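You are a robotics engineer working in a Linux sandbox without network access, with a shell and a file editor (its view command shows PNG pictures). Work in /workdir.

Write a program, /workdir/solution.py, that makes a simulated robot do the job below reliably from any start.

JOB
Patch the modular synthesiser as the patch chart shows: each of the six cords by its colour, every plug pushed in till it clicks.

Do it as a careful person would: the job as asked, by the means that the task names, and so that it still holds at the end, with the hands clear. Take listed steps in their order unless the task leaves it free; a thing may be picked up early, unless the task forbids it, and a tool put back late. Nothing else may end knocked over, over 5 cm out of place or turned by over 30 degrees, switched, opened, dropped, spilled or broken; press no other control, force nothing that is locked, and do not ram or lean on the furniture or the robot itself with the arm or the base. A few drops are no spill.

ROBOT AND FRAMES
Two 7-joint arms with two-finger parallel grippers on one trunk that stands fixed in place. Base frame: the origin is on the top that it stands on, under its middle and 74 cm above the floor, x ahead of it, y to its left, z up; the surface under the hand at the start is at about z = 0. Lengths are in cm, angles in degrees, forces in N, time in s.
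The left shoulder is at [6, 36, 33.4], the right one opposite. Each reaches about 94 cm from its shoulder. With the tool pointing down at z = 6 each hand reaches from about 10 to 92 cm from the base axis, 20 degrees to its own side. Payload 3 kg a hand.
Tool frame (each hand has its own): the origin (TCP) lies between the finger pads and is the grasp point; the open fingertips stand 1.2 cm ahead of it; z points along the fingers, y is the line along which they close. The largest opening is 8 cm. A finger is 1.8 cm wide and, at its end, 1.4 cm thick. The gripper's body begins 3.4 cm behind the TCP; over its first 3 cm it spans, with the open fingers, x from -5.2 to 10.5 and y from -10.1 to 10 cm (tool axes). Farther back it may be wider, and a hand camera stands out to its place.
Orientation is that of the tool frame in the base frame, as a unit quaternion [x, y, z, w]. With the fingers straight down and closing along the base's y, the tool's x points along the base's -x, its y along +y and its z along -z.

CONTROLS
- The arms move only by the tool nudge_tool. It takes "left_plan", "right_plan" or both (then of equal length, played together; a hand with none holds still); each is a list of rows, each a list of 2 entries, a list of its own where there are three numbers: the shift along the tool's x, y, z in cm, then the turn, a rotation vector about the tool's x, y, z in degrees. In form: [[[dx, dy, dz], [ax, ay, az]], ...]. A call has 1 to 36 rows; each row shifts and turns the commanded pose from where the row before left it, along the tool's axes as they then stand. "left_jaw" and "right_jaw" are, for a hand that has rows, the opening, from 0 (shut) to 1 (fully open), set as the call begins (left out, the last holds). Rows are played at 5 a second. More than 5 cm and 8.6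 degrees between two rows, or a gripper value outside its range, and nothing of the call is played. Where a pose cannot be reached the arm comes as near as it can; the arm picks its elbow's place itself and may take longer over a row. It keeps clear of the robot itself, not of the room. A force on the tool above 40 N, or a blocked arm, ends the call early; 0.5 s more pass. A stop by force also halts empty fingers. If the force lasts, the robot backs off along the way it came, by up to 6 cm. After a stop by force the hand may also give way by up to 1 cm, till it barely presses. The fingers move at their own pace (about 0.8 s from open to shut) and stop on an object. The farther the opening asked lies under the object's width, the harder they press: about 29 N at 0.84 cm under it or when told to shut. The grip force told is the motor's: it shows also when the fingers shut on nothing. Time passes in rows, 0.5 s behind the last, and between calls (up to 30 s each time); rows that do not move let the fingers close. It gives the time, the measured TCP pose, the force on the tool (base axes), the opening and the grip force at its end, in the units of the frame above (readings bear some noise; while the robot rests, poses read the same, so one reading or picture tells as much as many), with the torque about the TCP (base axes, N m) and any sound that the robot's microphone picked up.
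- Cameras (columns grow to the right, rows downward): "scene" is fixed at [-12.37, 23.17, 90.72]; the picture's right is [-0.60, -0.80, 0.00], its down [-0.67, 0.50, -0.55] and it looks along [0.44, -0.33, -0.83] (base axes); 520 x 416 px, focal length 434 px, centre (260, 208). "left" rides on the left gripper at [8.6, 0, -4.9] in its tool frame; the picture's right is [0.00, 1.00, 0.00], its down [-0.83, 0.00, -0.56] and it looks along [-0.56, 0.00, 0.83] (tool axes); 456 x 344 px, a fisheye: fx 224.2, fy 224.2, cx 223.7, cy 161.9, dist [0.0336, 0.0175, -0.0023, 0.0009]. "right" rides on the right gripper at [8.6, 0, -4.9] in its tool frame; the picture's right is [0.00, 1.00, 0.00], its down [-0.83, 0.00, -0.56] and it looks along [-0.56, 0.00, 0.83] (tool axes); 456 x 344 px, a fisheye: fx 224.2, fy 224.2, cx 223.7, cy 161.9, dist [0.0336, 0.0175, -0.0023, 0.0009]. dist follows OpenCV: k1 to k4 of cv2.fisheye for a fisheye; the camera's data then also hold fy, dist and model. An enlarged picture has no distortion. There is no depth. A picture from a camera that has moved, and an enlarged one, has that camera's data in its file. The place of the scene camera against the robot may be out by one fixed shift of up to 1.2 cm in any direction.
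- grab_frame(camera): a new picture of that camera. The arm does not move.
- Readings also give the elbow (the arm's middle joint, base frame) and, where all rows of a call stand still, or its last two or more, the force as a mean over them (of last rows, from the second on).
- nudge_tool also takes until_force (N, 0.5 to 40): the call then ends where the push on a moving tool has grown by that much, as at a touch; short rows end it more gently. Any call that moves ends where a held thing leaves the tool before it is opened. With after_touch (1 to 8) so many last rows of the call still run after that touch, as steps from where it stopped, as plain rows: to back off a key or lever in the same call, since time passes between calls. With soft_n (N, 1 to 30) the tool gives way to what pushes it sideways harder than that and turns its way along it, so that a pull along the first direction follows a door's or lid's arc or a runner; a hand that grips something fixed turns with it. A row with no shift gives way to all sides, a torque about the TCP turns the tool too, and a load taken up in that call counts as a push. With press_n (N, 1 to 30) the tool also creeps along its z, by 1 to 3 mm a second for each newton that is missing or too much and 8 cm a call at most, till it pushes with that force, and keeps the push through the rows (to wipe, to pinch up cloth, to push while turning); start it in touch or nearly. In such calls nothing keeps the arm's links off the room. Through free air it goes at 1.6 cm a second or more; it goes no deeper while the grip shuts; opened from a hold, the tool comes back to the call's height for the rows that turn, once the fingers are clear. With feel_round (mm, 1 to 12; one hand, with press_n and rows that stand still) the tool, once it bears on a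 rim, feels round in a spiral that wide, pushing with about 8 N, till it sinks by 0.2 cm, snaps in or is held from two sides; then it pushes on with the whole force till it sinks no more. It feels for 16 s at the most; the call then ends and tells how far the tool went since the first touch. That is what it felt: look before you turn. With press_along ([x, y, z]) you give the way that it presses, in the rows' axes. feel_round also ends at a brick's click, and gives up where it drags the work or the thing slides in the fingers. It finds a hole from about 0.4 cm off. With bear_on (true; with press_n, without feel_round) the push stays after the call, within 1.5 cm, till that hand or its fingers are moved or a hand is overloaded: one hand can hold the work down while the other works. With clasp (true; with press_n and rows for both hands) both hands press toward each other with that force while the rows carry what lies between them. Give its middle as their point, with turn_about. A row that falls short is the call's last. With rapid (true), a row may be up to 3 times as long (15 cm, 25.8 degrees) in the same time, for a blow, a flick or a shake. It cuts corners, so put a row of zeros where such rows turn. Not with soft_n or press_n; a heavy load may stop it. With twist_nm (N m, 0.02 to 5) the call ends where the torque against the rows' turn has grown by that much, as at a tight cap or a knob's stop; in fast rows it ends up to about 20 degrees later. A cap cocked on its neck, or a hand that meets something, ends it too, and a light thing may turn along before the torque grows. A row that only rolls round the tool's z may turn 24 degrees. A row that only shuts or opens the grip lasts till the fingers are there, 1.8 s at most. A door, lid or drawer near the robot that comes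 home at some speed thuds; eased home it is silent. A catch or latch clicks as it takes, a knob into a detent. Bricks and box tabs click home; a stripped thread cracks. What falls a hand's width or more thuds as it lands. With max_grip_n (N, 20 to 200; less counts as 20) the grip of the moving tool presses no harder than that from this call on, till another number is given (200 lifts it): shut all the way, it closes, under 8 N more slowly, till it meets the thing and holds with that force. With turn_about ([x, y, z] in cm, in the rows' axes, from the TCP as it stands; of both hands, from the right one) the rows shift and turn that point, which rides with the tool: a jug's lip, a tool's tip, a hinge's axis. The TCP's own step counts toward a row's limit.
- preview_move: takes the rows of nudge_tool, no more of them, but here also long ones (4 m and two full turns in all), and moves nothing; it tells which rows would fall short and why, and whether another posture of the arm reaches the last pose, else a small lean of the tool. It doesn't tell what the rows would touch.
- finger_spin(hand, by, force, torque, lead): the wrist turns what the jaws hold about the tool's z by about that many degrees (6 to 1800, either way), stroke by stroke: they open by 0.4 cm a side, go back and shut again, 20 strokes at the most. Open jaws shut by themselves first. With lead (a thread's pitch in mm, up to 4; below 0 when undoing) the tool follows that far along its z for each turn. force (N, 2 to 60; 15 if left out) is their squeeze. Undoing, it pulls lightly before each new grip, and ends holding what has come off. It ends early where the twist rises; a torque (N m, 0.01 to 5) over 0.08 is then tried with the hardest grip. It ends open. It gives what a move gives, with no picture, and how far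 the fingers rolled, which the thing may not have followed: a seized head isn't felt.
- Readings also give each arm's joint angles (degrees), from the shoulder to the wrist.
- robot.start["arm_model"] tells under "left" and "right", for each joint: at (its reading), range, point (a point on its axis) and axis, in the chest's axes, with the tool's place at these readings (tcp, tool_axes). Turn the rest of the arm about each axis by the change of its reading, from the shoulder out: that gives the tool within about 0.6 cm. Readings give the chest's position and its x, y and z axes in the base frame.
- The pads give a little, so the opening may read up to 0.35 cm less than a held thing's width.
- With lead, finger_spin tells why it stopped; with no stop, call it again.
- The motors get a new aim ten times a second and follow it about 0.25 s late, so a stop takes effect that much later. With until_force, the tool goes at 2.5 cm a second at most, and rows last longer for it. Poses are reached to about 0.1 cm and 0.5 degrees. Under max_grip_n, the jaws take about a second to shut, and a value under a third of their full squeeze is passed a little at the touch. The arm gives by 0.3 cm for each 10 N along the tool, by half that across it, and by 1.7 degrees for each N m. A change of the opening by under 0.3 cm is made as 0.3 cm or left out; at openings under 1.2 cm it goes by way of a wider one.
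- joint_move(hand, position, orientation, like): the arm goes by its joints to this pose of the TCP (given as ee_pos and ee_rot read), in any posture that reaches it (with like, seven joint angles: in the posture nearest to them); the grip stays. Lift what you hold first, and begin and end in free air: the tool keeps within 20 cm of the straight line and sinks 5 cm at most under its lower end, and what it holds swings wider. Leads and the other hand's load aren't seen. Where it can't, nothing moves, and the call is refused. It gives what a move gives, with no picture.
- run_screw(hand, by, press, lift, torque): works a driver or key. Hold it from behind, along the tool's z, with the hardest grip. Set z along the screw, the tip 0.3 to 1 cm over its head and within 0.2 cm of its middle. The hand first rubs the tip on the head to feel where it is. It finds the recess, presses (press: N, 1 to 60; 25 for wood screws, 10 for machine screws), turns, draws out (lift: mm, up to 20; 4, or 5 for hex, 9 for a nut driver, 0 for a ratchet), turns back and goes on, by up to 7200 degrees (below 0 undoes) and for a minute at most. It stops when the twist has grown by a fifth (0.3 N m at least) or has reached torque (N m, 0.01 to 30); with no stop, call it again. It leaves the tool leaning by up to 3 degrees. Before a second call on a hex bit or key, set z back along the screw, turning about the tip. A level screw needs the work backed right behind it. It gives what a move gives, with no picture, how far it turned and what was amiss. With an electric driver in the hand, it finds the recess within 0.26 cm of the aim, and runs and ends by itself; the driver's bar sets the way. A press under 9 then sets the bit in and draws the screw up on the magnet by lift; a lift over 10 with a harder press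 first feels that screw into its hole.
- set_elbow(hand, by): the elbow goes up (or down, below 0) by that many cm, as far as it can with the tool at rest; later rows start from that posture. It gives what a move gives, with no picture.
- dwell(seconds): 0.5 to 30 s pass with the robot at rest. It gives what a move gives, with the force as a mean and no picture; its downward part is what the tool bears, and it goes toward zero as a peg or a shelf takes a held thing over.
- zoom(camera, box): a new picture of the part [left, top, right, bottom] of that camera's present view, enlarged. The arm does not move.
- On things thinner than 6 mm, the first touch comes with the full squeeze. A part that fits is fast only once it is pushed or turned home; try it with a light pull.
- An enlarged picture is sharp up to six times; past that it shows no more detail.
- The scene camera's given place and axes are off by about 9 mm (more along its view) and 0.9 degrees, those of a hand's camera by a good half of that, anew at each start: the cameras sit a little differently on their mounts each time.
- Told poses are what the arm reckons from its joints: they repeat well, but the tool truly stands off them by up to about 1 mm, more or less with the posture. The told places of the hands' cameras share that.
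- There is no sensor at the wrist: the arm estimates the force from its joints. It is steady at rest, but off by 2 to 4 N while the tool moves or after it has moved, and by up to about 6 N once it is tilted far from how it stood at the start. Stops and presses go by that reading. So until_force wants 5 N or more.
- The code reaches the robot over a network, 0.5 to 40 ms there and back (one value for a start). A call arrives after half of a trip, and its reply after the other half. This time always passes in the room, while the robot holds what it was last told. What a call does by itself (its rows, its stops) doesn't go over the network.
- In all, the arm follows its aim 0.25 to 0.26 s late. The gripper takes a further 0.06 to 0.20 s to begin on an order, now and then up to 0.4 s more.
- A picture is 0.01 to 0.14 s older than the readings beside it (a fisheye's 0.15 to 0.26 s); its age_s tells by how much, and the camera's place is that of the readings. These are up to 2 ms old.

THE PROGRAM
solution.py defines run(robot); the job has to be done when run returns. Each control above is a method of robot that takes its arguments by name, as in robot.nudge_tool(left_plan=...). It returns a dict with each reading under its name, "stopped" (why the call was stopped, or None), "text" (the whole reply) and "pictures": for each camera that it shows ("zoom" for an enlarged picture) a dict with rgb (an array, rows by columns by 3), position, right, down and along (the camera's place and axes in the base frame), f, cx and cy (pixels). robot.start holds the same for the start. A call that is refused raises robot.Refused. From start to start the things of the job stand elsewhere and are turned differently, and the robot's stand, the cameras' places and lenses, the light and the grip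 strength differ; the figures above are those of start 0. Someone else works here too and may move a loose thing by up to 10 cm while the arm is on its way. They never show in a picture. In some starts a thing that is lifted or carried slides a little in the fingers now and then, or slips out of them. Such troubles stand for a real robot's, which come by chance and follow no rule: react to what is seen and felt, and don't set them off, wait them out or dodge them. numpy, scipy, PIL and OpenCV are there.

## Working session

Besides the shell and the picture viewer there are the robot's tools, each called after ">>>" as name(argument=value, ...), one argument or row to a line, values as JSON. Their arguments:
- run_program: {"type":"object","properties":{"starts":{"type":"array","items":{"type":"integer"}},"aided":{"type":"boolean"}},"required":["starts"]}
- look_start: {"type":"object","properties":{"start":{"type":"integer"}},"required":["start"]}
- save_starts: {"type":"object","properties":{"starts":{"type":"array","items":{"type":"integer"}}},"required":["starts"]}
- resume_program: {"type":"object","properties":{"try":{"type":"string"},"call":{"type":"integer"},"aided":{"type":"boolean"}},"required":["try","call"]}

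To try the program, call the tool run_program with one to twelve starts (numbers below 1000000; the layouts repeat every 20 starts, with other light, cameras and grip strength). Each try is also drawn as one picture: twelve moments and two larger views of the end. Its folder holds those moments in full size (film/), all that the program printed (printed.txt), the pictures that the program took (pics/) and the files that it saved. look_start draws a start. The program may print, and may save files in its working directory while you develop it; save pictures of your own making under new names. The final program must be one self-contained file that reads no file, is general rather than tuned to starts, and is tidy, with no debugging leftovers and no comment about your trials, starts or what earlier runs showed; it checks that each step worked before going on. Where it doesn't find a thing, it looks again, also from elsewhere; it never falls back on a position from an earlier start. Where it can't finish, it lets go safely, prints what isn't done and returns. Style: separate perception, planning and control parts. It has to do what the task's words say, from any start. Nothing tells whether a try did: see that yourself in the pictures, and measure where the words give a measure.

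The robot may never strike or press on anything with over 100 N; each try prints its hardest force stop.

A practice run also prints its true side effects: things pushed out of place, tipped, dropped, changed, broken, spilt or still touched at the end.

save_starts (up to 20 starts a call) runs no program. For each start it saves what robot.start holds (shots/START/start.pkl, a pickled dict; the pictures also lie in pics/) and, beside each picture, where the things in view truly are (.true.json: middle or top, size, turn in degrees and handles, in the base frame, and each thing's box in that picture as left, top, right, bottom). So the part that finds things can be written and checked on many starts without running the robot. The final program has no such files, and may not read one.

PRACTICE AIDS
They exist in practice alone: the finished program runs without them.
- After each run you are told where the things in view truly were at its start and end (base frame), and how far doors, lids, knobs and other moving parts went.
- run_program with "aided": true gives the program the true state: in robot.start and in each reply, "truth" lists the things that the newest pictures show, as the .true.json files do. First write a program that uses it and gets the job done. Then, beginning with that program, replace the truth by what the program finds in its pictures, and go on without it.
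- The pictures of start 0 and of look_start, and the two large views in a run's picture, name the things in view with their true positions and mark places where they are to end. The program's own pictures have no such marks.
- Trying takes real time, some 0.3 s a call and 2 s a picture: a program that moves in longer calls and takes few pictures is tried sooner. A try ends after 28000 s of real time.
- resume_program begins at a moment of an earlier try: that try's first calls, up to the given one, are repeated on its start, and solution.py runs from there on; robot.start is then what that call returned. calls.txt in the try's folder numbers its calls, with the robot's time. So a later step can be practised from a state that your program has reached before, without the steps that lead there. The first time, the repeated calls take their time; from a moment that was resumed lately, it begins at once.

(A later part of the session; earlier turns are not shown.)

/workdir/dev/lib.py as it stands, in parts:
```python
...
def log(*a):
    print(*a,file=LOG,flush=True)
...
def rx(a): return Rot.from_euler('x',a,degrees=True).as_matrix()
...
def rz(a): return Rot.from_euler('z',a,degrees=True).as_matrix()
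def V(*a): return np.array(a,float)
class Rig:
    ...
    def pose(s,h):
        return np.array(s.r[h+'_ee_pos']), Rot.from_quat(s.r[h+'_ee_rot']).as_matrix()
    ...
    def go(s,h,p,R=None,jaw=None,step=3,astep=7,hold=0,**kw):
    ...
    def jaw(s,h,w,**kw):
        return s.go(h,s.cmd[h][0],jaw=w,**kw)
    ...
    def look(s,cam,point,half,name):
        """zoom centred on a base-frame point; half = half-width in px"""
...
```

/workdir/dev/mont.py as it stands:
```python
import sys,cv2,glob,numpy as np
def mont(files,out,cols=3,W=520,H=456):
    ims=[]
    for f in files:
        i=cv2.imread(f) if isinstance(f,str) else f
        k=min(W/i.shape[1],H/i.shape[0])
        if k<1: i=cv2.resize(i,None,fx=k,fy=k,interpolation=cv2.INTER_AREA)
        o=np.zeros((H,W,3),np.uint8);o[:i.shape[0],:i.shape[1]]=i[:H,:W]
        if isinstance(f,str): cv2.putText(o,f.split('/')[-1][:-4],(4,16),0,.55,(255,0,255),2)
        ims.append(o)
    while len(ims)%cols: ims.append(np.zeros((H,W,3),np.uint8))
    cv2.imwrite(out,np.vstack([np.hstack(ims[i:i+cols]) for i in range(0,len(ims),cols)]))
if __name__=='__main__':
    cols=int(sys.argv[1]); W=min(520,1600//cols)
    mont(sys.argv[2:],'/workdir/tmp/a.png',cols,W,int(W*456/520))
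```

```bash
cd /workdir; d=$(ls -d runs/* | tail -1); echo $d; cat $d/log.txt | cut -c1-300; python3 dev/mont.py 4 $d/my_[ab]*.png
```

```text
runs/006_start0
t=2.1 left at [35.97 14.09 25.  ] err [-0.03  0.09  0.  ] [-0.11 -0.11  0.  ] F [-0.2, 0.3, -0.4] w 8.01 g 0.1 q [28.5, -24.7, 8.1, 157.0, 4.6, 47.4, 32.8] stop None []
t=6.7 left at [30.62 12.14  5.94] err [ 0.    0.04 -0.06] [-0.    0.16 -0.03] F [1.3, -0.5, 1.2] w 2.52 g 0.0 q [-45.6, -40.5, 108.2, 157.3, 80.1, 38.9, 81.4] stop None []
t=8.1 left at [30.63 12.16  1.34] err [ 0.01  0.06 -0.06] [-0.    0.16 -0.19] F [1.3, -0.6, -0.6] w 2.52 g 0.0 q [-55.3, -46.0, 120.6, 153.2, 91.1, 38.5, 74.4] stop None []
t=9.0 left at [30.63 12.17  1.34] err [ 0.01  0.07 -0.06] [-0.    0.16 -0.19] F [1.0, -1.0, -0.5] w 1.09 g 29.2 q [-55.3, -46.0, 120.6, 153.2, 91.1, 38.5, 74.4] stop None []
t=10.9 left at [30.57 14.05 21.92] err [-0.05  0.05 -0.08] [-0.    0.16 -0.19] F [0.7, 0.4, -2.3] w 1.06 g 29.3 q [-14.6, -52.6, 61.6, 161.7, 51.8, 62.9, 94.3] stop None []
t=14.2 left at [31.95  8.05 27.96] err [-0.05  0.05 -0.04] [0.   0.23 0.23] F [1.1, -0.8, -1.1] w 1.09 g 29.4 q [-3.7, -38.2, 49.4, 151.0, 32.6, 60.7, 21.6] stop None []
t=16.7 left at [29.82  2.32 28.67] err [-0.04  0.08 -0.08] [-0.16  0.01  0.03] F [-0.5, -1.0, -1.7] w 1.09 g 29.1 q [19.5, -34.6, 38.5, 158.9, 40.6, 35.0, -34.4] stop None []
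every row is in reach
t=18.9 right at [ 39.99 -25.03  32.02] err [-0.01 -0.03  0.02] [-0.11 -0.11  0.  ] F [0.8, -1.5, -0.4] w 4.0 g 0.0 q [1.8, -34.8, 15.3, 152.7, 9.7, 61.4, 9.8] stop None []
t=22.2 right at [33.5  -4.01 33.72] err [ 0.04 -0.02  0.01] [-0.04  0.08 -0.14] F [-2.1, -2.9, -0.8] w 4.0 g 0.0 q [9.8, -15.9, 13.4, 147.6, 73.0, 84.2, 47.4] stop None []
t=23.4 right at [32.61 -2.5  29.91] err [ 0.05 -0.06  0.05] [-0.04  0.01  0.13] F [-2.5, -3.4, -0.6] w 4.0 g 0.0 q [11.4, -11.6, 15.5, 149.0, 76.0, 79.8, 42.8] stop None []
t=25.1 right at [31.18  0.05 28.86] err [0.03 0.04 0.02] [-0.04  0.01  0.13] F [-1.8, -3.6, -0.6] w 2.49 g 0.0 q [13.8, -10.3, 18.1, 149.2, 79.9, 76.3, 42.1] stop None []
t=26.4 right at [31.18  0.04 28.85] err [0.03 0.03 0.01] [ 0.02  0.05 -0.06] F [-1.6, -3.4, -0.6] w 1.09 g 28.8 q [13.8, -10.3, 18.1, 149.2, 79.9, 76.3, 42.1] stop None []
t=27.3 left at [29.81  2.33 28.66] err [-0.05  0.09 -0.09] [-0.01  0.08  0.19] F [-0.5, -1.0, -1.5] w 2.97 g 0.1 q [19.5, -34.6, 38.5, 158.9, 40.6, 35.0, -34.3] stop None []
t=29.0 left at [27.49  6.27 35.74] err [-0.03 -0.02 -0.03] [-0.16  0.01  0.03] F [-1.5, 0.0, -0.5] w 2.97 g 0.1 q [21.5, -51.8, 30.1, 159.2, 36.3, 53.0, -33.1] stop None []
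t=31.4 left at [31.92 25.04 29.97] err [-0.08  0.04 -0.03] [-0.11 -0.11 -0.11] F [-0.1, -1.2, -1.4] w 2.97 g 0.0 q [-6.7, -55.7, 28.8, 164.7, 25.3, 69.3, 1.0] stop None []
t=34.5 right at [ 32.43 -11.98  22.04] err [ 0.08 -0.08  0.04] [-0.11 -0.11  0.34] F [0.1, 0.3, -0.7] w 1.09 g 29.3 q [10.7, -27.4, 34.5, 160.5, 21.5, 44.7, 26.3] stop None []
t=36.3 right at [ 32.44 -11.9    9.59] err [ 0.09  0.   -0.01] [-0.11 -0.11  0.23] F [1.0, -0.4, 0.1] w 1.09 g 29.1 q [-1.2, 0.6, 43.2, 163.6, -1.9, 16.1, 43.6] stop None []
```

View /workdir/tmp/a.png

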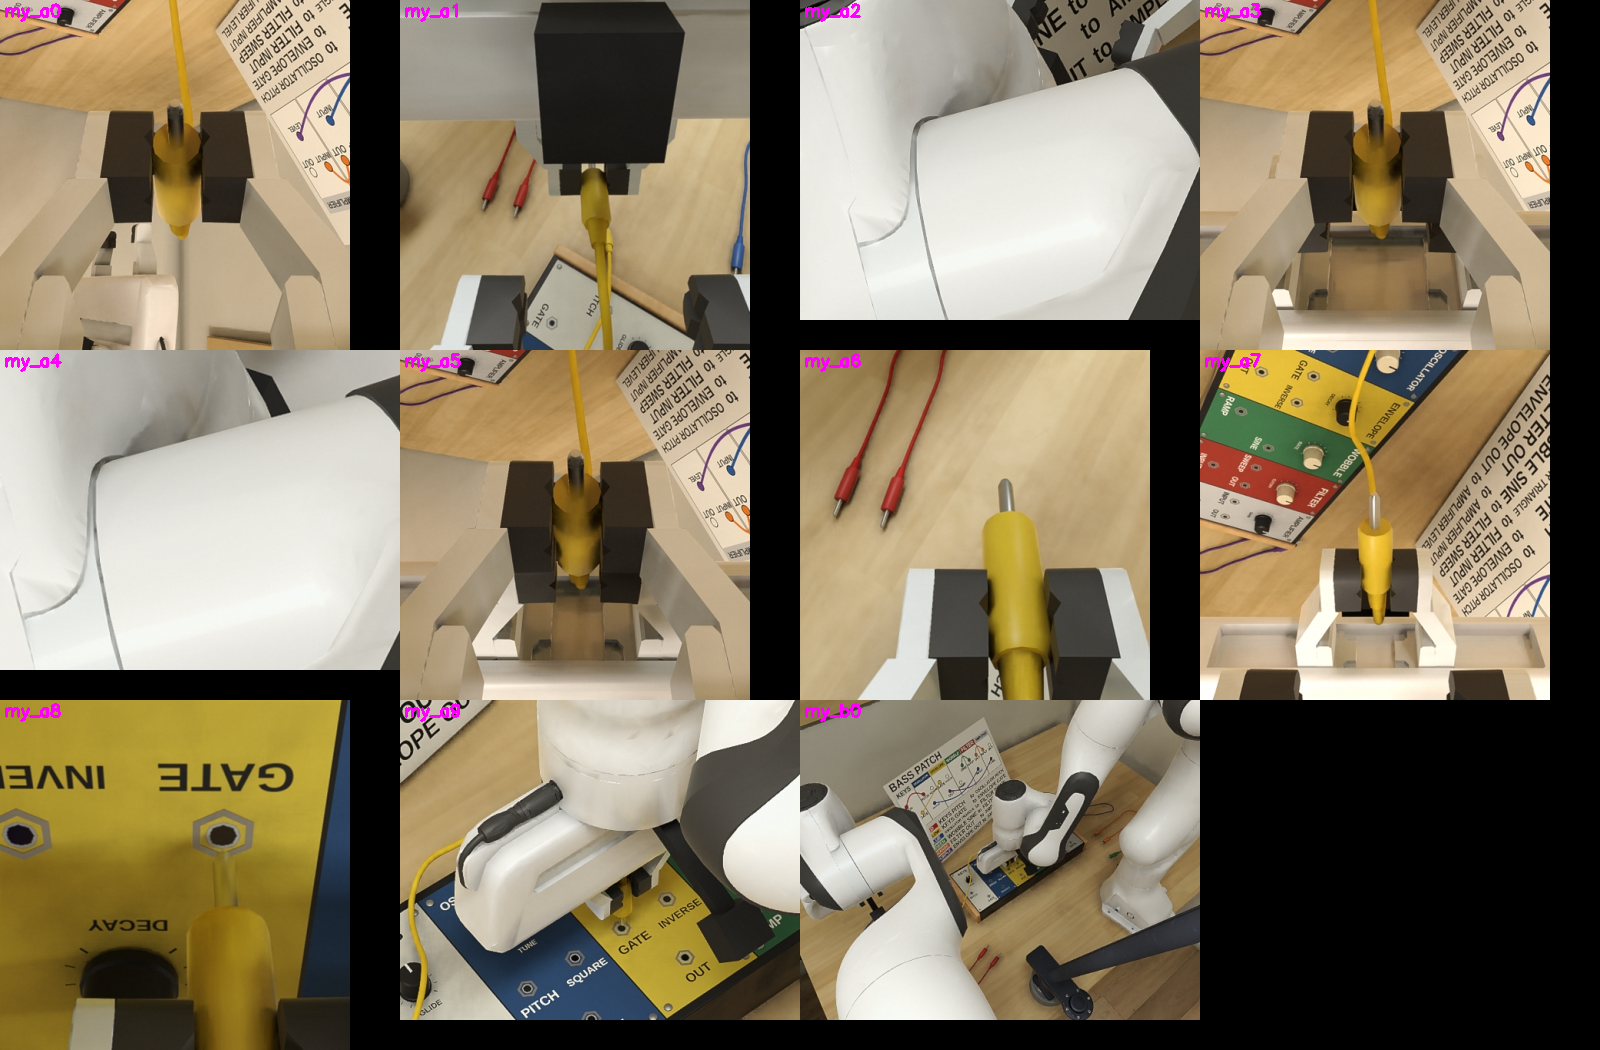

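```bash
cd /workdir; cat > dev/e4.py <<'E'
def run(robot):
    g=Rig(robot)
    g.cmd['right']=(V(32.35,-11.9,9.6),D); g.cmd['left']=(V(32,25,30),D)
    def probe(dx,dy):
        g.go('right',[32.35+dx,-11.9+dy,9.45],D)
        log('PROBE',dx,dy)
        g.go('right',[32.35+dx,-11.9+dy,8.65],D,step=.1,hold=2)
        g.go('right',[32.35+dx,-11.9+dy,9.45],D)
    for dx in (-.4,-.3,-.2,-.1,0,.1,.2,.3): probe(dx,0)
    for dy in (-.3,-.2,-.1,.1,.2,.3): probe(0,dy)
    g.go('right',[32.35,-11.9,9.45],D)
    g.look('right',[32.35,-11.9,6.5],50,'a0')
    for z in np.arange(9,7.1,-.15):
        log('PUSH',z); g.go('right',[32.35,-11.9,z],D,hold=2)
    g.look('right',[32.35,-11.9,6.5],50,'a1')
    g.look('scene',[32.35,-11.9,6.5],50,'a2')
    g.go('right',[32.35,-11.9,7.6],D,hold=2)
    g.jaw('right',2)
    g.go('right',[32.35,-11.9,20],D)
    g.look('right',[32.35,-11.9,6.5],80,'a3')
    g.look('scene',[32.35,-5,6.5],100,'a4')
E
cat dev/lib.py dev/e4.py > solution.py
```

```text
(no output)
```

>>> resume_program(
  try="runs/006_start0",
  call=29,
)

```text
start 0: the program ran to its end; ended at 112 s after 67 calls; force stops 0; side effects: none; picture: runs/007_start0/film.png
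truly, at the start (base frame, cm): red patch cord middle [12.3, 18.1, 0.2]; red patch plug middle [13.5, 7.2, 0.6], turned -163.0 degrees; red patch plug middle [17.3, 8.4, 0.6], turned -163.0 degrees; yellow patch cord middle [28.3, 24.0, 0.2]; yellow patch plug middle [26.6, 13.2, 0.6], turned 1.0 degrees; yellow patch plug middle [30.6, 13.2, 0.6], turned 1.0 degrees; blue patch cord middle [42.5, 25.3, 0.2]; blue patch plug middle [42.3, 14.3, 0.6], turned -171.0 degrees; blue patch plug middle [46.2, 14.9, 0.6], turned 9.0 degrees; green patch plug middle [18.1, -44.4, 0.6], turned 172.0 degrees; orange patch cord middle [26.2, -58.0, 0.2]; orange patch plug middle [23.8, -47.2, 0.6], turned 2.0 degrees; orange patch plug middle [27.8, -47.1, 0.6], turned 2.0 degrees; purple patch cord middle [36.6, -54.1, 0.2]; purple patch plug middle [39.9, -43.6, 0.6], turned -28.0 degrees; purple patch plug middle [43.4, -45.4, 0.6], turned -28.0 degrees
truly, at the end (base frame, cm): red patch cord middle [12.3, 18.1, 0.2]; red patch plug middle [13.5, 7.2, 0.6], turned -163.0 degrees; red patch plug middle [17.3, 8.4, 0.6], turned -163.0 degrees; yellow patch cord middle [38.4, -1.7, 5.7]; yellow patch plug middle [28.6, 8.6, 1.5], turned 170.0 degrees; yellow patch plug middle [32.0, -12.1, 5.8], turned -109.0 degrees; blue patch cord middle [42.5, 25.3, 0.2]; blue patch plug middle [42.3, 14.3, 0.6], turned -171.0 degrees; blue patch plug middle [46.2, 14.9, 0.6], turned 9.0 degrees; green patch cord middle [14.7, -54.8, 0.2]; green patch plug middle [14.2, -43.8, 0.6], turned -8.0 degrees; green patch plug middle [18.1, -44.4, 0.6], turned 172.0 degrees; orange patch cord middle [26.2, -58.0, 0.2]; orange patch plug middle [23.8, -47.2, 0.6], turned 2.0 degrees; orange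 patch plug middle [27.8, -47.1, 0.6], turned 2.0 degrees; purple patch cord middle [36.6, -54.1, 0.2]
```

```bash
cd /workdir; d=$(ls -d runs/* | tail -1); echo $d; grep -A1 -E "PROBE|PUSH" $d/log.txt | grep -v '^--' | paste - - | sed -E 's/ q \[[^]]*\]//; s/t=[0-9.]+ right at//; s/\] \[[^]]*\] F/] F/' | cut -c1-200; python3 dev/mont.py 5 $d/my_[ab]*.png
```

```text
runs/007_start0
PROBE -0.4 0	 [ 32.23 -11.84   9.03] err [0.28 0.06 0.38] F [1.3, -3.4, 15.3] w 1.09 g 29.4 stop None []
PROBE -0.3 0	 [ 32.25 -11.91   9.01] err [ 0.2  -0.01  0.36] F [1.2, -3.8, 11.5] w 1.09 g 28.6 stop None []
PROBE -0.2 0	 [ 32.38 -11.87   8.94] err [0.23 0.03 0.29] F [1.2, -2.7, 11.6] w 1.09 g 28.2 stop None []
PROBE -0.1 0	 [ 32.44 -11.88   8.92] err [0.19 0.02 0.27] F [2.0, -2.7, 11.6] w 1.09 g 28.5 stop None []
PROBE 0 0	 [ 32.5  -11.91   8.87] err [ 0.15 -0.01  0.22] F [0.3, -1.7, 7.2] w 1.09 g 28.6 stop None []
PROBE 0.1 0	 [ 32.64 -11.86   8.81] err [0.19 0.04 0.16] F [1.2, -2.7, 7.1] w 1.09 g 28.7 stop None []
PROBE 0.2 0	 [ 32.62 -11.94   8.83] err [ 0.07 -0.04  0.18] F [-0.2, -1.1, 4.1] w 1.09 g 29.1 stop None []
PROBE 0.3 0	 [ 32.74 -11.91   8.78] err [ 0.09 -0.01  0.13] F [0.6, -1.6, 4.0] w 1.09 g 29.0 stop None []
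PROBE 0 -0.3	 [ 32.47 -12.23   8.78] err [ 0.12 -0.03  0.13] F [0.7, -1.0, 4.6] w 1.09 g 29.0 stop None []
PROBE 0 -0.2	 [ 32.49 -12.08   8.74] err [0.14 0.02 0.09] F [-0.1, -0.6, 5.0] w 1.09 g 29.2 stop None []
PROBE 0 -0.1	 [ 32.45 -11.96   8.73] err [0.1  0.04 0.08] F [0.4, -1.1, 3.9] w 1.09 g 28.8 stop None []
PROBE 0 0.1	 [ 32.44 -11.79   8.71] err [0.09 0.01 0.06] F [1.5, 0.2, 1.2] w 1.09 g 29.1 stop None []
PROBE 0 0.2	 [ 32.38 -11.73   8.71] err [ 0.03 -0.03  0.06] F [0.2, -0.4, -0.5] w 1.09 g 28.8 stop None []
PROBE 0 0.3	 [ 32.42 -11.63   8.7 ] err [ 0.07 -0.03  0.05] F [-0.4, 0.3, 1.6] w 1.09 g 29.1 stop None []
PUSH 9.0	 [ 32.39 -11.91   9.  ] err [ 0.04 -0.01  0.  ] F [0.8, 0.2, -0.9] w 1.09 g 28.8 stop None []
PUSH 8.85	 [ 32.39 -11.94   8.81] err [ 0.04 -0.04 -0.04] F [-0.4, 0.1, -0.4] w 1.09 g 29.2 stop None []
PUSH 8.7	 [ 32.38 -11.9    8.74] err [0.03 0.   0.04] F [-0.7, -0.1, -0.2] w 1.09 g 29.2 stop None []
PUSH 8.549999999999999	 [ 32.4  -11.89   8.66] err [0.05 0.01 0.11] F [-1.0, -1.6, 5.1] w 1.09 g 28.7 stop None []
PUSH 8.399999999999999	 [ 32.51 -11.88   8.6 ] err [0.16 0.02 0.2 ] F [0.4, -3.2, 7.3] w 1.09 g 28.8 stop None []
PUSH 8.249999999999998	 [ 32.63 -11.88   8.55] err [0.28 0.02 0.3 ] F [2.0, -3.8, 10.2] w 1.09 g 29.2 stop None []
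PUSH 8.099999999999998	 [ 32.77 -11.87   8.46] err [0.42 0.03 0.36] F [5.4, -3.8, 12.0] w 1.09 g 29.2 stop None []
PUSH 7.9499999999999975	 [ 32.86 -11.87   8.34] err [0.51 0.03 0.39] F [6.4, -3.8, 13.5] w 1.09 g 28.8 stop None []
PUSH 7.799999999999997	 [ 32.9  -11.84   8.29] err [0.55 0.06 0.49] F [7.5, -3.6, 15.3] w 1.09 g 29.0 stop None []
PUSH 7.649999999999997	 [ 32.95 -11.82   8.15] err [0.6  0.08 0.5 ] F [8.8, -2.9, 16.9] w 1.09 g 29.0 stop None []
PUSH 7.4999999999999964	 [ 32.91 -11.76   7.91] err [0.56 0.14 0.41] F [8.5, -0.9, 14.8] w 1.12 g 29.4 stop None []
PUSH 7.349999999999996	 [ 32.8  -11.75   7.73] err [0.45 0.15 0.38] F [7.6, -0.8, 12.8] w 1.12 g 29.5 stop None []
PUSH 7.199999999999996	 [ 32.81 -11.79   7.58] err [0.46 0.11 0.38] F [7.6, 1.2, 12.1] w 1.12 g 28.8 stop None []
```

View /workdir/tmp/a.png

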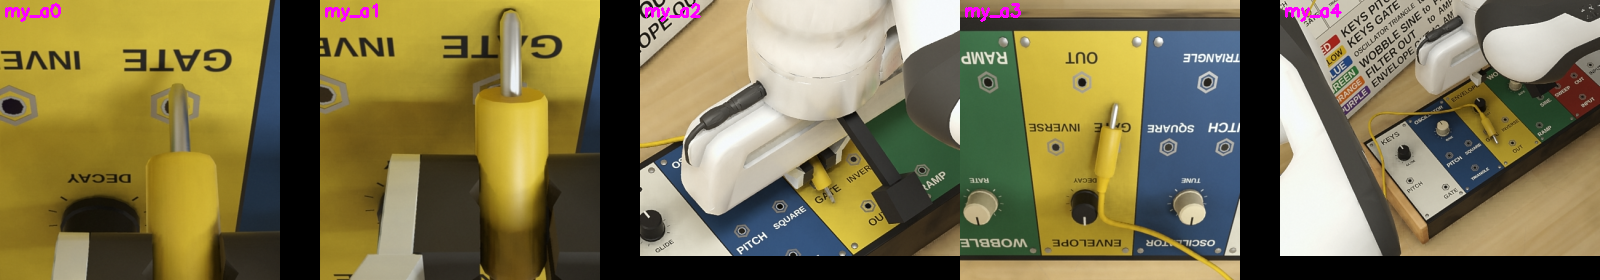

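```bash
cd /workdir
cat > dev/e4.py <<'E'
def aim(campos,target,up):
    a=np.array(target,float)-campos; a/=np.linalg.norm(a); d=-np.array(up,float); d-=a*(d@a); d/=np.linalg.norm(d); r=np.cross(d,a)
    C=np.array([[0,1,0],[-.826,0,-.563],[-.563,0,.826]])
    R=Rot.from_matrix(np.array([r,d,a]).T@C).as_matrix(); return np.array(campos)-R@V(8.6,0,-4.9),R
def run(robot):
    g=Rig(robot)
    g.cmd['right']=(V(32.35,-11.9,9.6),D); g.cmd['left']=(V(32,25,30),D)
    g.go('right',[34,-6,28],D)
    p,R=aim(V(30,20,26),[34,-6,27],[-1,0,0])
    g.go('left',p,R,jaw=8)
    g.look('left',[34,-6,28],45,'a0')
    g.go('right',[34,-6,28],rz(-25)@D)
    g.look('left',[34,-6,28],45,'a1')
    g.go('right',[34,-6,28],D,jaw=8)
    g.go('right',[34,-2,28],rx(30)@rz(20)@D)
    p,R=g.pose('right')
    g.look('left',p+R@V(0,-4,0),30,'a2')
    g.go('right',[34,-2,28],rx(45)@rz(60)@D)
    p,R=g.pose('right')
    g.look('left',p+R@V(0,-4,0),30,'a3')
    g.look('right',p+R@V(0,-4,0),38,'a4')
    g.look('left',p+R@V(0,0,-3),70,'a5')
E
cat dev/lib.py dev/e4.py > solution.py
```

```text
(no output)
```

>>> resume_program(
  try="runs/006_start0",
  call=29,
)

```text
start 0: the program ran to its end; ended at 48 s after 18 calls; force stops 0; side effects: none; picture: runs/008_start0/film.png
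truly, at the start (base frame, cm): red patch cord middle [12.3, 18.1, 0.2]; red patch plug middle [13.5, 7.2, 0.6], turned -163.0 degrees; red patch plug middle [17.3, 8.4, 0.6], turned -163.0 degrees; yellow patch cord middle [28.3, 24.0, 0.2]; yellow patch plug middle [26.6, 13.2, 0.6], turned 1.0 degrees; yellow patch plug middle [30.6, 13.2, 0.6], turned 1.0 degrees; blue patch cord middle [42.5, 25.3, 0.2]; blue patch plug middle [42.3, 14.3, 0.6], turned -171.0 degrees; blue patch plug middle [46.2, 14.9, 0.6], turned 9.0 degrees; green patch plug middle [18.1, -44.4, 0.6], turned 172.0 degrees; orange patch cord middle [26.2, -58.0, 0.2]; orange patch plug middle [23.8, -47.2, 0.6], turned 2.0 degrees; orange patch plug middle [27.8, -47.1, 0.6], turned 2.0 degrees; purple patch cord middle [36.6, -54.1, 0.2]; purple patch plug middle [39.9, -43.6, 0.6], turned -28.0 degrees; purple patch plug middle [43.4, -45.4, 0.6], turned -28.0 degrees
truly, at the end (base frame, cm): red patch cord middle [12.3, 18.1, 0.2]; red patch plug middle [13.5, 7.2, 0.6], turned -163.0 degrees; red patch plug middle [17.3, 8.4, 0.6], turned -163.0 degrees; yellow patch cord middle [34.7, 7.1, 5.6]; yellow patch plug middle [30.3, 13.6, 0.7], turned 41.0 degrees; yellow patch plug middle [27.9, 8.0, 0.6], turned 136.0 degrees; blue patch cord middle [42.5, 25.3, 0.2]; blue patch plug middle [42.3, 14.3, 0.6], turned -171.0 degrees; blue patch plug middle [46.2, 14.9, 0.6], turned 9.0 degrees; green patch plug middle [18.1, -44.4, 0.6], turned 172.0 degrees; orange patch cord middle [26.2, -58.0, 0.2]; orange patch plug middle [23.8, -47.2, 0.6], turned 2.0 degrees; orange patch plug middle [27.8, -47.1, 0.6], turned 2.0 degrees; purple patch cord middle [36.6, -54.1, 0.2]; purple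 patch plug middle [39.9, -43.6, 0.6], turned -28.0 degrees; purple patch plug middle [43.4, -45.4, 0.6], turned -28.0 degrees
truly, parts that move: modular synthesiser decay knob turns from 0 (shut) to 270 (open) degrees: 135 at the start, 135 to 135 on the way, 135 at the end; modular synthesiser tune knob turns from 0 (shut) to 270 (open) degrees: 135 at the start, 135 to 135 on the way, 135 at the end; modular synthesiser glide knob turns from 0 (shut) to 270 (open) degrees: 135 at the start, 135 to 135 on the way, 135 at the end
```

```bash
cd /workdir; d=$(ls -d runs/* | tail -1); echo $d; cut -c1-200 $d/log.txt;  python3 dev/mont.py 3 $d/my_[ab]*.png
```

```text
runs/008_start0
t=38.3 right at [34.01 -6.05 28.01] err [ 0.01 -0.05  0.01] [-0.23  0.    0.23] F [-0.2, -1.2, -2.1] w 1.09 g 29.4 q [8.6, -25.1, 37.7, 147.5, 18.4, 54.4, 32.4] stop None []
t=41.6 left at [35.64 11.85 26.35] err [-0.01 -0.03  0.04] [-0.07 -0.15  0.04] F [-0.1, 0.4, -7.6] w 8.01 g 0.0 q [8.9, 4.8, -3.1, 148.6, 73.2, 100.7, -65.7] stop None []
t=43.0 right at [34.1  -6.01 28.  ] err [ 0.1  -0.01  0.  ] [ 0.    0.   -0.18] F [0.5, 0.0, -1.7] w 1.09 g 28.7 q [2.9, -26.9, 43.1, 147.2, 22.1, 55.3, 54.9] stop None []
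t=44.3 right at [34.07 -5.98 28.02] err [0.07 0.02 0.02] [0.   0.   0.11] F [1.0, -0.7, -0.8] w 7.98 g 0.1 q [7.9, -25.2, 38.4, 147.4, 19.0, 54.3, 32.1] stop None ['heard: thud']
t=46.0 right at [34.05 -2.05 28.  ] err [ 0.05 -0.05  0.  ] [ 0.04 -0.09 -0.11] F [1.0, -1.4, -0.8] w 7.98 g 0.1 q [26.8, -22.8, 21.2, 154.6, 53.6, 35.0, -13.8] stop None []
t=48.0 right at [34.05 -2.06 27.99] err [ 0.05 -0.06 -0.01] [ 0.09 -0.13  0.24] F [-0.1, -2.8, -1.7] w 7.98 g 0.0 q [37.4, -22.2, 9.0, 156.9, 77.3, 33.3, -77.4] stop None []
```

View /workdir/tmp/a.png

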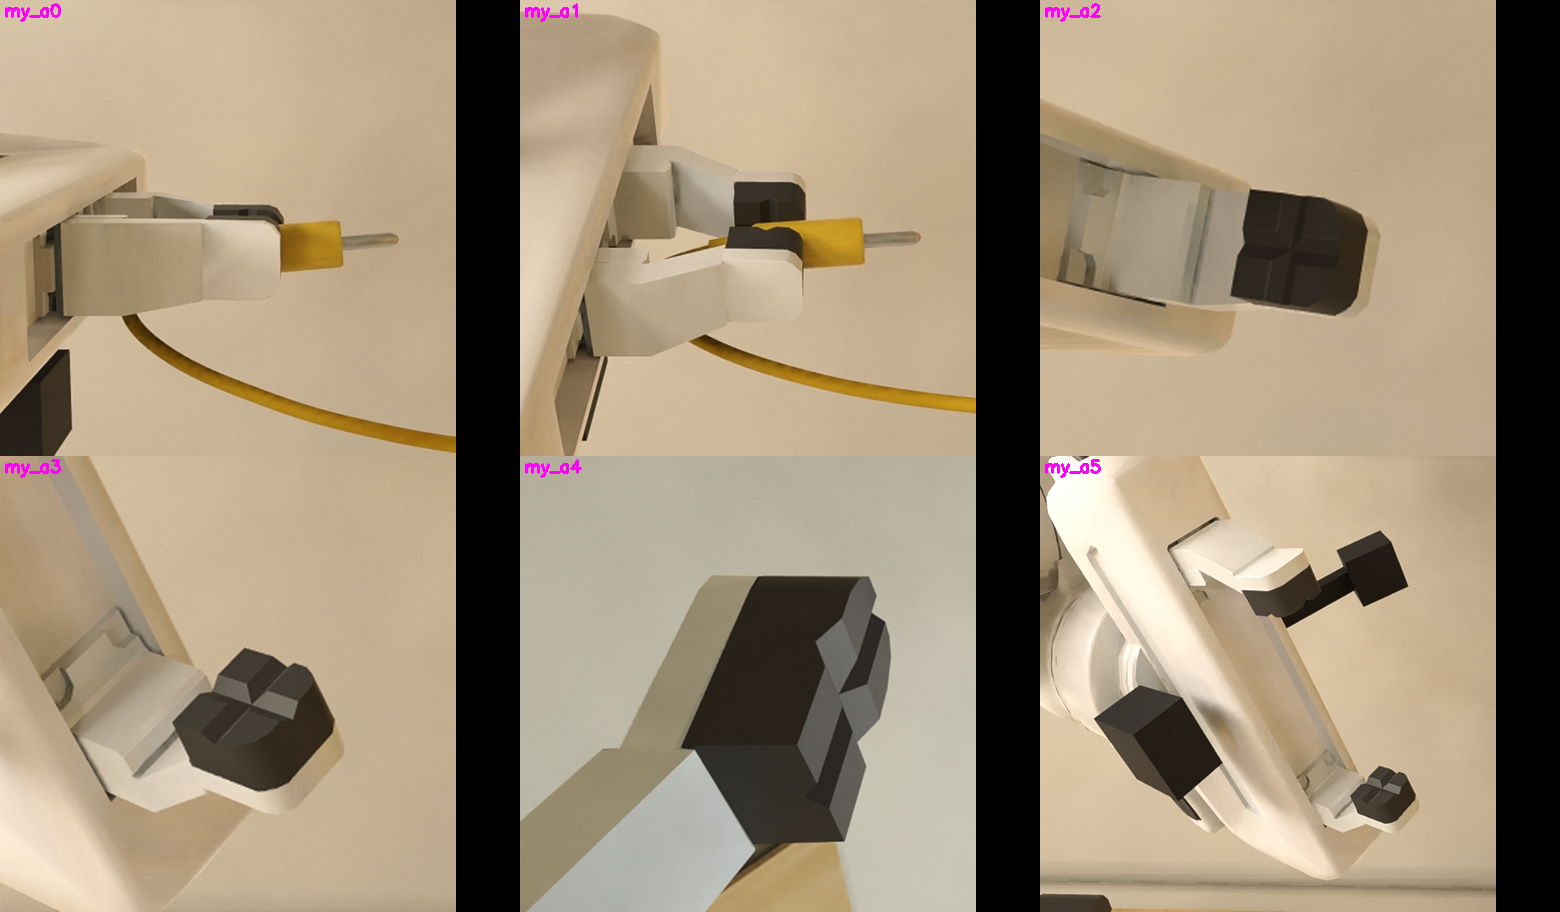

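```bash
cd /workdir; cat > dev/e4.py <<'E'
def run(robot):
    g=Rig(robot)
    g.cmd['right']=(V(32.35,-11.9,9.6),D); g.cmd['left']=(V(32,25,30),D)
    x=32.42
    g.go('right',[x,-11.9,9.35],D)
    g.look('right',[32.35,-11.9,5.5],38,'a0')
    for z in np.arange(9.1,7.1,-.15):
        log('PUSH',round(z,2)); g.go('right',[x,-11.9,z],D,hold=2)
    g.look('right',[32.35,-11.9,6.5],50,'a1')
    g.look('scene',[32.35,-11.9,6.5],50,'a2')
    for z in np.arange(7.5,8.1,.15):
        log('PUSH',round(z,2)); g.go('right',[x,-11.9,z],D,hold=2)
    g.jaw('right',2)
    g.go('right',[32.35,-11.9,20],D)
    g.look('right',[32.35,-11.9,6.5],80,'a3')
    g.look('scene',[32.35,-5,6.5],100,'a4')
E
cat dev/lib.py dev/e4.py > solution.py; cat > dev/pl.sh <<'E'
d=$(ls -d /workdir/runs/* | tail -1); echo $d; grep -A1 -E "PROBE|PUSH" $d/log.txt | grep -v '^--' | paste - - | sed -E 's/ q \[[^]]*\]//; s/t=[0-9.]+ (right|left) at//; s/\] \[[^]]*\] F/] F/; s/stop None//; s/ g [0-9.]+//' | cut -c1-260
E
```

```text
(no output)
```

>>> resume_program(
  try="runs/006_start0",
  call=29,
)

```text
start 0: the program ran to its end; ended at 62 s after 29 calls; force stops 0; side effects: none; picture: runs/009_start0/film.png
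truly, at the start (base frame, cm): red patch cord middle [12.3, 18.1, 0.2]; red patch plug middle [13.5, 7.2, 0.6], turned -163.0 degrees; red patch plug middle [17.3, 8.4, 0.6], turned -163.0 degrees; yellow patch cord middle [28.3, 24.0, 0.2]; yellow patch plug middle [26.6, 13.2, 0.6], turned 1.0 degrees; yellow patch plug middle [30.6, 13.2, 0.6], turned 1.0 degrees; blue patch cord middle [42.5, 25.3, 0.2]; blue patch plug middle [42.3, 14.3, 0.6], turned -171.0 degrees; blue patch plug middle [46.2, 14.9, 0.6], turned 9.0 degrees; green patch plug middle [18.1, -44.4, 0.6], turned 172.0 degrees; orange patch cord middle [26.2, -58.0, 0.2]; orange patch plug middle [23.8, -47.2, 0.6], turned 2.0 degrees; orange patch plug middle [27.8, -47.1, 0.6], turned 2.0 degrees; purple patch cord middle [36.6, -54.1, 0.2]; purple patch plug middle [39.9, -43.6, 0.6], turned -28.0 degrees; purple patch plug middle [43.4, -45.4, 0.6], turned -28.0 degrees
truly, at the end (base frame, cm): red patch cord middle [12.3, 18.1, 0.2]; red patch plug middle [13.5, 7.2, 0.6], turned -163.0 degrees; red patch plug middle [17.3, 8.4, 0.6], turned -163.0 degrees; yellow patch cord middle [36.9, -3.1, 7.2]; yellow patch plug middle [28.9, 8.5, 1.9], turned 98.0 degrees; yellow patch plug middle [32.4, -11.9, 7.0], turned 179.0 degrees; blue patch cord middle [42.5, 25.3, 0.2]; blue patch plug middle [42.3, 14.3, 0.6], turned -171.0 degrees; blue patch plug middle [46.2, 14.9, 0.6], turned 9.0 degrees; green patch plug middle [14.2, -43.8, 0.6], turned -8.0 degrees; green patch plug middle [18.1, -44.4, 0.6], turned 172.0 degrees; orange patch cord middle [26.2, -58.0, 0.2]; orange patch plug middle [23.8, -47.2, 0.6], turned 2.0 degrees; orange patch plug middle [27.8, -47.1, 0.6], turned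 2.0 degrees; purple patch cord middle [36.6, -54.1, 0.2]; purple patch plug middle [39.9, -43.6, 0.6], turned -28.0 degrees
truly, parts that move: modular synthesiser decay knob turns from 0 (shut) to 270 (open) degrees: 135 at the start, 135 to 135 on the way, 135 at the end; modular synthesiser tune knob turns from 0 (shut) to 270 (open) degrees: 135 at the start, 135 to 135 on the way, 135 at the end; modular synthesiser rate knob turns from 0 (shut) to 270 (open) degrees: 135 at the start, 135 to 135 on the way, 135 at the end
```

```bash
cd /workdir; sh dev/pl.sh; d=$(ls -d runs/* | tail -1); python3 dev/mont.py 5 $d/my_[ab]*.png
```

```text
/workdir/runs/009_start0
PUSH 9.1	 [ 32.41 -11.9    9.13] err [-0.01  0.    0.03] F [0.4, -0.1, -0.2] w 1.09  []
PUSH 8.95	 [ 32.43 -11.9    8.96] err [0.01 0.   0.01] F [0.5, -0.2, -0.5] w 1.09  []
PUSH 8.8	 [ 32.48 -11.91   8.83] err [ 0.06 -0.01  0.03] F [0.9, -0.4, 0.1] w 1.09  []
PUSH 8.65	 [ 32.45 -11.9    8.73] err [0.03 0.   0.08] F [0.8, -1.0, 2.1] w 1.09  []
PUSH 8.5	 [ 32.47 -11.89   8.62] err [0.05 0.01 0.12] F [-0.2, -1.7, 4.6] w 1.09  []
PUSH 8.35	 [ 32.48 -11.89   8.49] err [0.06 0.01 0.14] F [-1.3, -1.8, 6.5] w 1.09  []
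PUSH 8.2	 [ 32.49 -11.87   8.36] err [0.07 0.03 0.16] F [-1.3, -2.0, 7.5] w 1.09  []
PUSH 8.05	 [ 32.51 -11.86   8.35] err [0.09 0.04 0.3 ] F [-3.6, -3.8, 15.5] w 1.09  []
PUSH 7.9	 [ 32.51 -11.84   8.34] err [0.09 0.06 0.44] F [-5.5, -4.7, 20.2] w 1.09  []
PUSH 7.75	 [ 32.56 -11.85   8.18] err [0.14 0.05 0.43] F [-2.9, -4.0, 20.5] w 1.09  []
PUSH 7.6	 [ 32.57 -11.83   8.09] err [0.15 0.07 0.49] F [-3.7, -3.9, 20.6] w 1.09  []
PUSH 7.45	 [ 32.58 -11.86   7.94] err [0.16 0.04 0.49] F [-2.7, -3.7, 19.8] w 1.09  []
PUSH 7.3	 [ 32.56 -11.86   7.8 ] err [0.14 0.04 0.5 ] F [-3.2, -3.8, 20.0] w 1.12  []
PUSH 7.15	 [ 32.56 -11.86   7.68] err [0.14 0.04 0.53] F [-3.9, -1.2, 19.0] w 1.15  []
PUSH 7.5	 [ 32.56 -11.87   7.68] err [0.14 0.03 0.18] F [-1.7, 1.0, 7.2] w 1.12  []
PUSH 7.65	 [ 32.56 -11.89   7.68] err [0.14 0.01 0.03] F [0.2, 2.3, 2.5] w 1.12  []
PUSH 7.8	 [ 32.5  -11.94   7.72] err [ 0.08 -0.04 -0.08] F [0.8, 2.0, 0.0] w 1.12  []
PUSH 7.95	 [ 32.48 -11.9    7.97] err [0.06 0.   0.02] F [1.0, 1.6, -1.1] w 1.12  []
```

View /workdir/tmp/a.png

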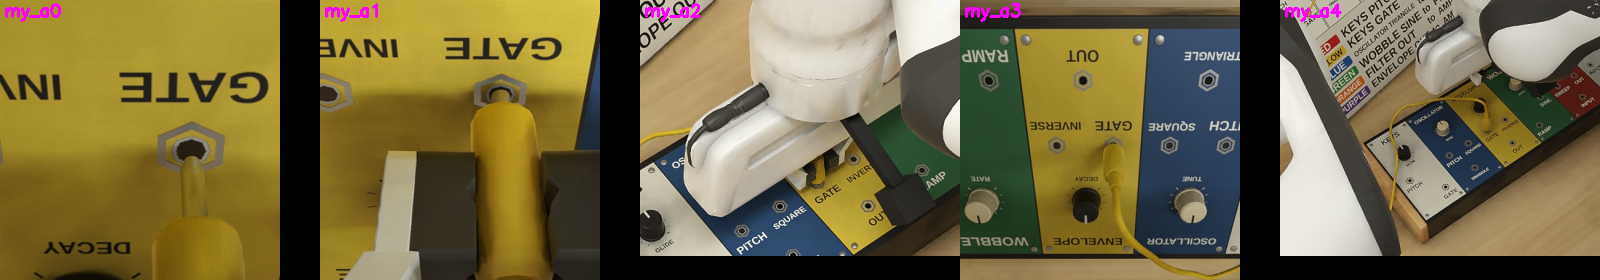

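```bash
cd /workdir; tail -8 runs/009_start0/calls.txt; cat > dev/e4.py <<'E'
def run(robot):
    g=Rig(robot)
    g.cmd['right']=(V(32.42,-11.9,7.95),D); g.cmd['left']=(V(32,25,30),D)
    x=32.38
    g.go('right',[x,-11.9,9.95],D)
    g.look('right',[32.35,-11.9,7.5],60,'a0')
    g.jaw('right',0)
    g.look('right',[32.35,-11.9,7.5],60,'a1')
    for z in np.arange(9.8,8.0,-.12):
        log('PUSH',round(z,2)); r=g.go('right',[x,-11.9,z],D,hold=2)
        if r['right_force'][2]>32 or r['stopped']: break
    g.look('right',[32.35,-11.9,7.5],60,'a2')
    g.go('right',[x,-11.9,g.pose('right')[0][2]],D,hold=2)
    g.jaw('right',2)
    g.go('right',[32.35,-11.9,15],D)
    g.look('right',[32.35,-11.9,6.5],50,'a3')
    g.look('scene',[32.35,-11.9,6.5],43,'a4')
E
cat dev/lib.py dev/e4.py > solution.py
```

```text
51 55.1 s nudge_tool
52 56.2 s nudge_tool
53 58.1 s nudge_tool
54 60.3 s nudge_tool
55 61.8 s nudge_tool
56 61.8 s grab_frame
57 61.9 s zoom
58 61.9 s zoom
```

>>> resume_program(
  try="runs/009_start0",
  call=54,
)

```text
start 0: the program ran to its end; ended at 75 s after 24 calls; force stops 1, the hardest at 42 N; side effects: none; picture: runs/010_start0/film.png
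truly, at the start (base frame, cm): red patch cord middle [12.3, 18.1, 0.2]; red patch plug middle [13.5, 7.2, 0.6], turned -163.0 degrees; red patch plug middle [17.3, 8.4, 0.6], turned -163.0 degrees; yellow patch cord middle [28.3, 24.0, 0.2]; yellow patch plug middle [26.6, 13.2, 0.6], turned 1.0 degrees; yellow patch plug middle [30.6, 13.2, 0.6], turned 1.0 degrees; blue patch cord middle [42.5, 25.3, 0.2]; blue patch plug middle [42.3, 14.3, 0.6], turned -171.0 degrees; blue patch plug middle [46.2, 14.9, 0.6], turned 9.0 degrees; green patch plug middle [18.1, -44.4, 0.6], turned 172.0 degrees; orange patch cord middle [26.2, -58.0, 0.2]; orange patch plug middle [23.8, -47.2, 0.6], turned 2.0 degrees; orange patch plug middle [27.8, -47.1, 0.6], turned 2.0 degrees; purple patch cord middle [36.6, -54.1, 0.2]; purple patch plug middle [39.9, -43.6, 0.6], turned -28.0 degrees; purple patch plug middle [43.4, -45.4, 0.6], turned -28.0 degrees
truly, at the end (base frame, cm): red patch cord middle [12.3, 18.1, 0.2]; red patch plug middle [13.5, 7.2, 0.6], turned -163.0 degrees; red patch plug middle [17.3, 8.4, 0.6], turned -163.0 degrees; yellow patch cord middle [36.9, -3.0, 7.1]; yellow patch plug middle [28.9, 8.5, 1.9], turned 98.0 degrees; yellow patch plug middle [32.4, -11.9, 6.8], turned -179.0 degrees; blue patch cord middle [42.5, 25.3, 0.2]; blue patch plug middle [42.3, 14.3, 0.6], turned -171.0 degrees; blue patch plug middle [46.2, 14.9, 0.6], turned 9.0 degrees; green patch plug middle [18.1, -44.4, 0.6], turned 172.0 degrees; orange patch cord middle [26.2, -58.0, 0.2]; orange patch plug middle [23.8, -47.2, 0.6], turned 2.0 degrees; orange patch plug middle [27.8, -47.1, 0.6], turned 2.0 degrees; purple patch cord middle [36.6, -54.1, 0.2]; purple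 patch plug middle [43.4, -45.4, 0.6], turned -28.0 degrees; modular synthesiser decay knob middle [36.2, -13.6, 5.8], turned to 135.0 degrees (shut 0.0, open 270.0)
truly, parts that move: modular synthesiser decay knob turns from 0 (shut) to 270 (open) degrees: 135 at the start, 135 to 135 on the way, 135 at the end; modular synthesiser tune knob turns from 0 (shut) to 270 (open) degrees: 135 at the start, 135 to 135 on the way, 135 at the end
```

```bash
cd /workdir; sh dev/pl.sh; d=$(ls -d runs/* | tail -1); head -2 $d/log.txt; python3 dev/mont.py 5 $d/my_[ab]*.png
```

```text
/workdir/runs/010_start0
PUSH 9.8	 [ 32.48 -11.89   9.94] err [0.1  0.01 0.14] F [0.6, -1.3, 1.5] w 0.59  []
PUSH 9.68	 [ 32.52 -11.88   9.84] err [0.14 0.02 0.16] F [0.5, -1.7, 2.9] w 0.59  []
PUSH 9.56	 [ 32.52 -11.89   9.8 ] err [0.14 0.01 0.24] F [-0.1, -1.2, 7.0] w 0.59  []
PUSH 9.44	 [ 32.5  -11.88   9.75] err [0.12 0.02 0.31] F [-1.1, -1.8, 10.8] w 0.59  []
PUSH 9.32	 [ 32.55 -11.84   9.72] err [0.17 0.06 0.4 ] F [-1.8, -2.1, 15.1] w 0.59  []
PUSH 9.2	 [ 32.55 -11.79   9.71] err [0.17 0.11 0.51] F [-4.1, -3.9, 21.1] w 0.59  []
PUSH 9.08	 [ 32.56 -11.79   9.68] err [0.18 0.11 0.6 ] F [-4.7, -4.5, 24.6] w 0.59  []
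PUSH 8.96	 [ 32.59 -11.79   9.63] err [0.21 0.11 0.67] F [-6.3, -5.6, 30.6] w 0.62  []
PUSH 8.84	 [ 32.56 -11.82   9.63] err [0.18 0.08 0.79] F [-1.9, -1.0, 2.3] w 0.62 stop stopped in row 3 (right hand): the force on the tool passed its limit at 42 N (the readings are from after the stop); the commanded pose is now the measured one ['stops so f
t=61.0 right at [ 32.4  -11.85   9.95] err [0.02 0.05 0.  ] [ 0.   -0.11  0.23] F [1.9, -1.2, -1.7] w 2.02 g 0.0 q [-2.0, -0.5, 44.7, 163.7, 1.1, 16.7, 41.5] stop None []
t=62.0 right at [ 32.45 -11.9    9.95] err [0.07 0.   0.  ] [-0.11 -0.11  0.23] F [1.7, -0.8, -2.3] w 0.59 g 28.9 q [-2.0, -0.5, 44.6, 163.7, 0.7, 16.7, 41.8] stop None []
```

View /workdir/tmp/a.png

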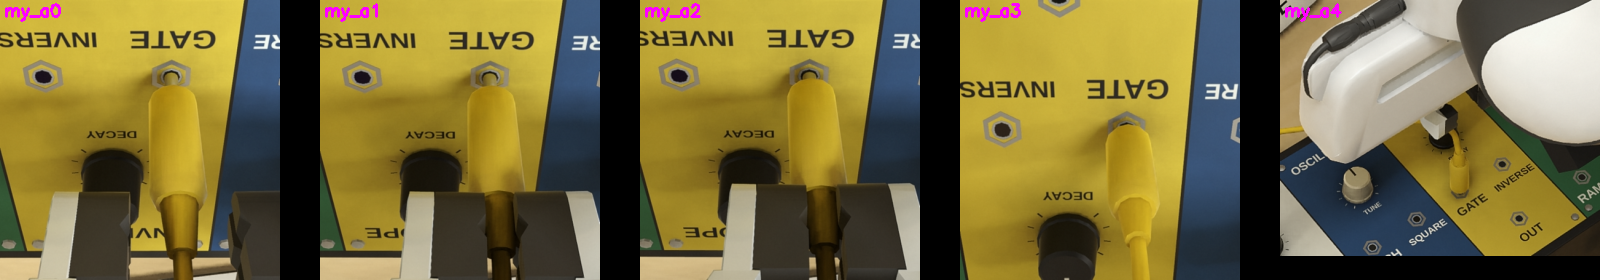

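```bash
cd /workdir; tail -4 runs/010_start0/log.txt; grep -c heard runs/009_start0/log.txt runs/010_start0/log.txt; cat > dev/e4.py <<'E'
def tr(g):
    z=g.robot.grab_frame(camera='right')
    for t in z['truth']:
        if t['name']=='yellow patch plug' and t['centre'][2]>4 or 'synth' in t['name'] or 'jack' in t['name']: log({k:v for k,v in t.items() if k not in('box','size')})
def run(robot):
    g=Rig(robot)
    g.cmd['right']=(V(32.35,-11.9,9.6),D); g.cmd['left']=(V(32,25,30),D)
    tr(g)
    x=32.3
    g.go('right',[32.42,-11.9,9.35],D)
    g.go('right',[32.42,-11.9,8.6],D,step=.15)
    tr(g)
    for z in np.arange(8.45,7.3,-.15):
        log('PUSH',round(z,2)); g.go('right',[x,-11.93,z],D,hold=2)
        if abs(z-8)<.1: tr(g)
    tr(g)
    for dx,dy in [(-.15,0),(-.3,0),(0,-.15),(.15,0),(0,.15),(0,0)]:
        log('PUSH',dx,dy); g.go('right',[x+dx,-11.93+dy,z],D,hold=2)
    tr(g)
    g.look('right',[32.35,-11.9,6.5],50,'a1')
E
cat dev/lib.py dev/e4.py > solution.py
```

```text
t=72.0 right at [ 32.56 -11.82   9.63] err [0.18 0.08 0.79] [-0.11  0.    0.23] F [-1.9, -1.0, 2.3] w 0.62 g 28.7 q [-2.8, 0.7, 44.7, 163.3, -2.1, 16.3, 43.6] stop stopped in row 3 (right hand): the force on the tool passed its limit at 42 N (the readings are from after the stop); the commanded pose is now the measured one ['stops so far: 1, the hardest at 42 N', 'stopped in row 3 (right hand): the force on the tool passed its limit at 42 N (the readings are from after the stop); the commanded pose is now the measured one']
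t=73.2 right at [ 32.46 -11.82   9.65] err [0.08 0.08 0.02] [ 0.   -0.23  0.23] F [1.9, 0.4, -1.4] w 0.62 g 29.2 q [-2.8, 0.5, 44.8, 163.6, -1.7, 16.0, 43.5] stop None ['stops so far: 1, the hardest at 42 N']
t=74.1 right at [ 32.45 -11.83   9.65] err [0.07 0.07 0.02] [ 0.   -0.23  0.23] F [1.1, 0.4, -1.7] w 2.02 g 0.0 q [-2.8, 0.5, 44.8, 163.6, -1.7, 16.0, 43.6] stop None ['stops so far: 1, the hardest at 42 N']
t=75.0 right at [ 32.31 -11.87  14.91] err [-0.04  0.03 -0.09] [ 0.   -0.23  0.23] F [0.7, 0.2, -2.5] w 2.02 g 0.1 q [4.3, -14.4, 43.0, 163.4, 20.5, 28.7, 28.1] stop None ['stops so far: 1, the hardest at 42 N']
runs/009_start0/log.txt:0
runs/010_start0/log.txt:0
```

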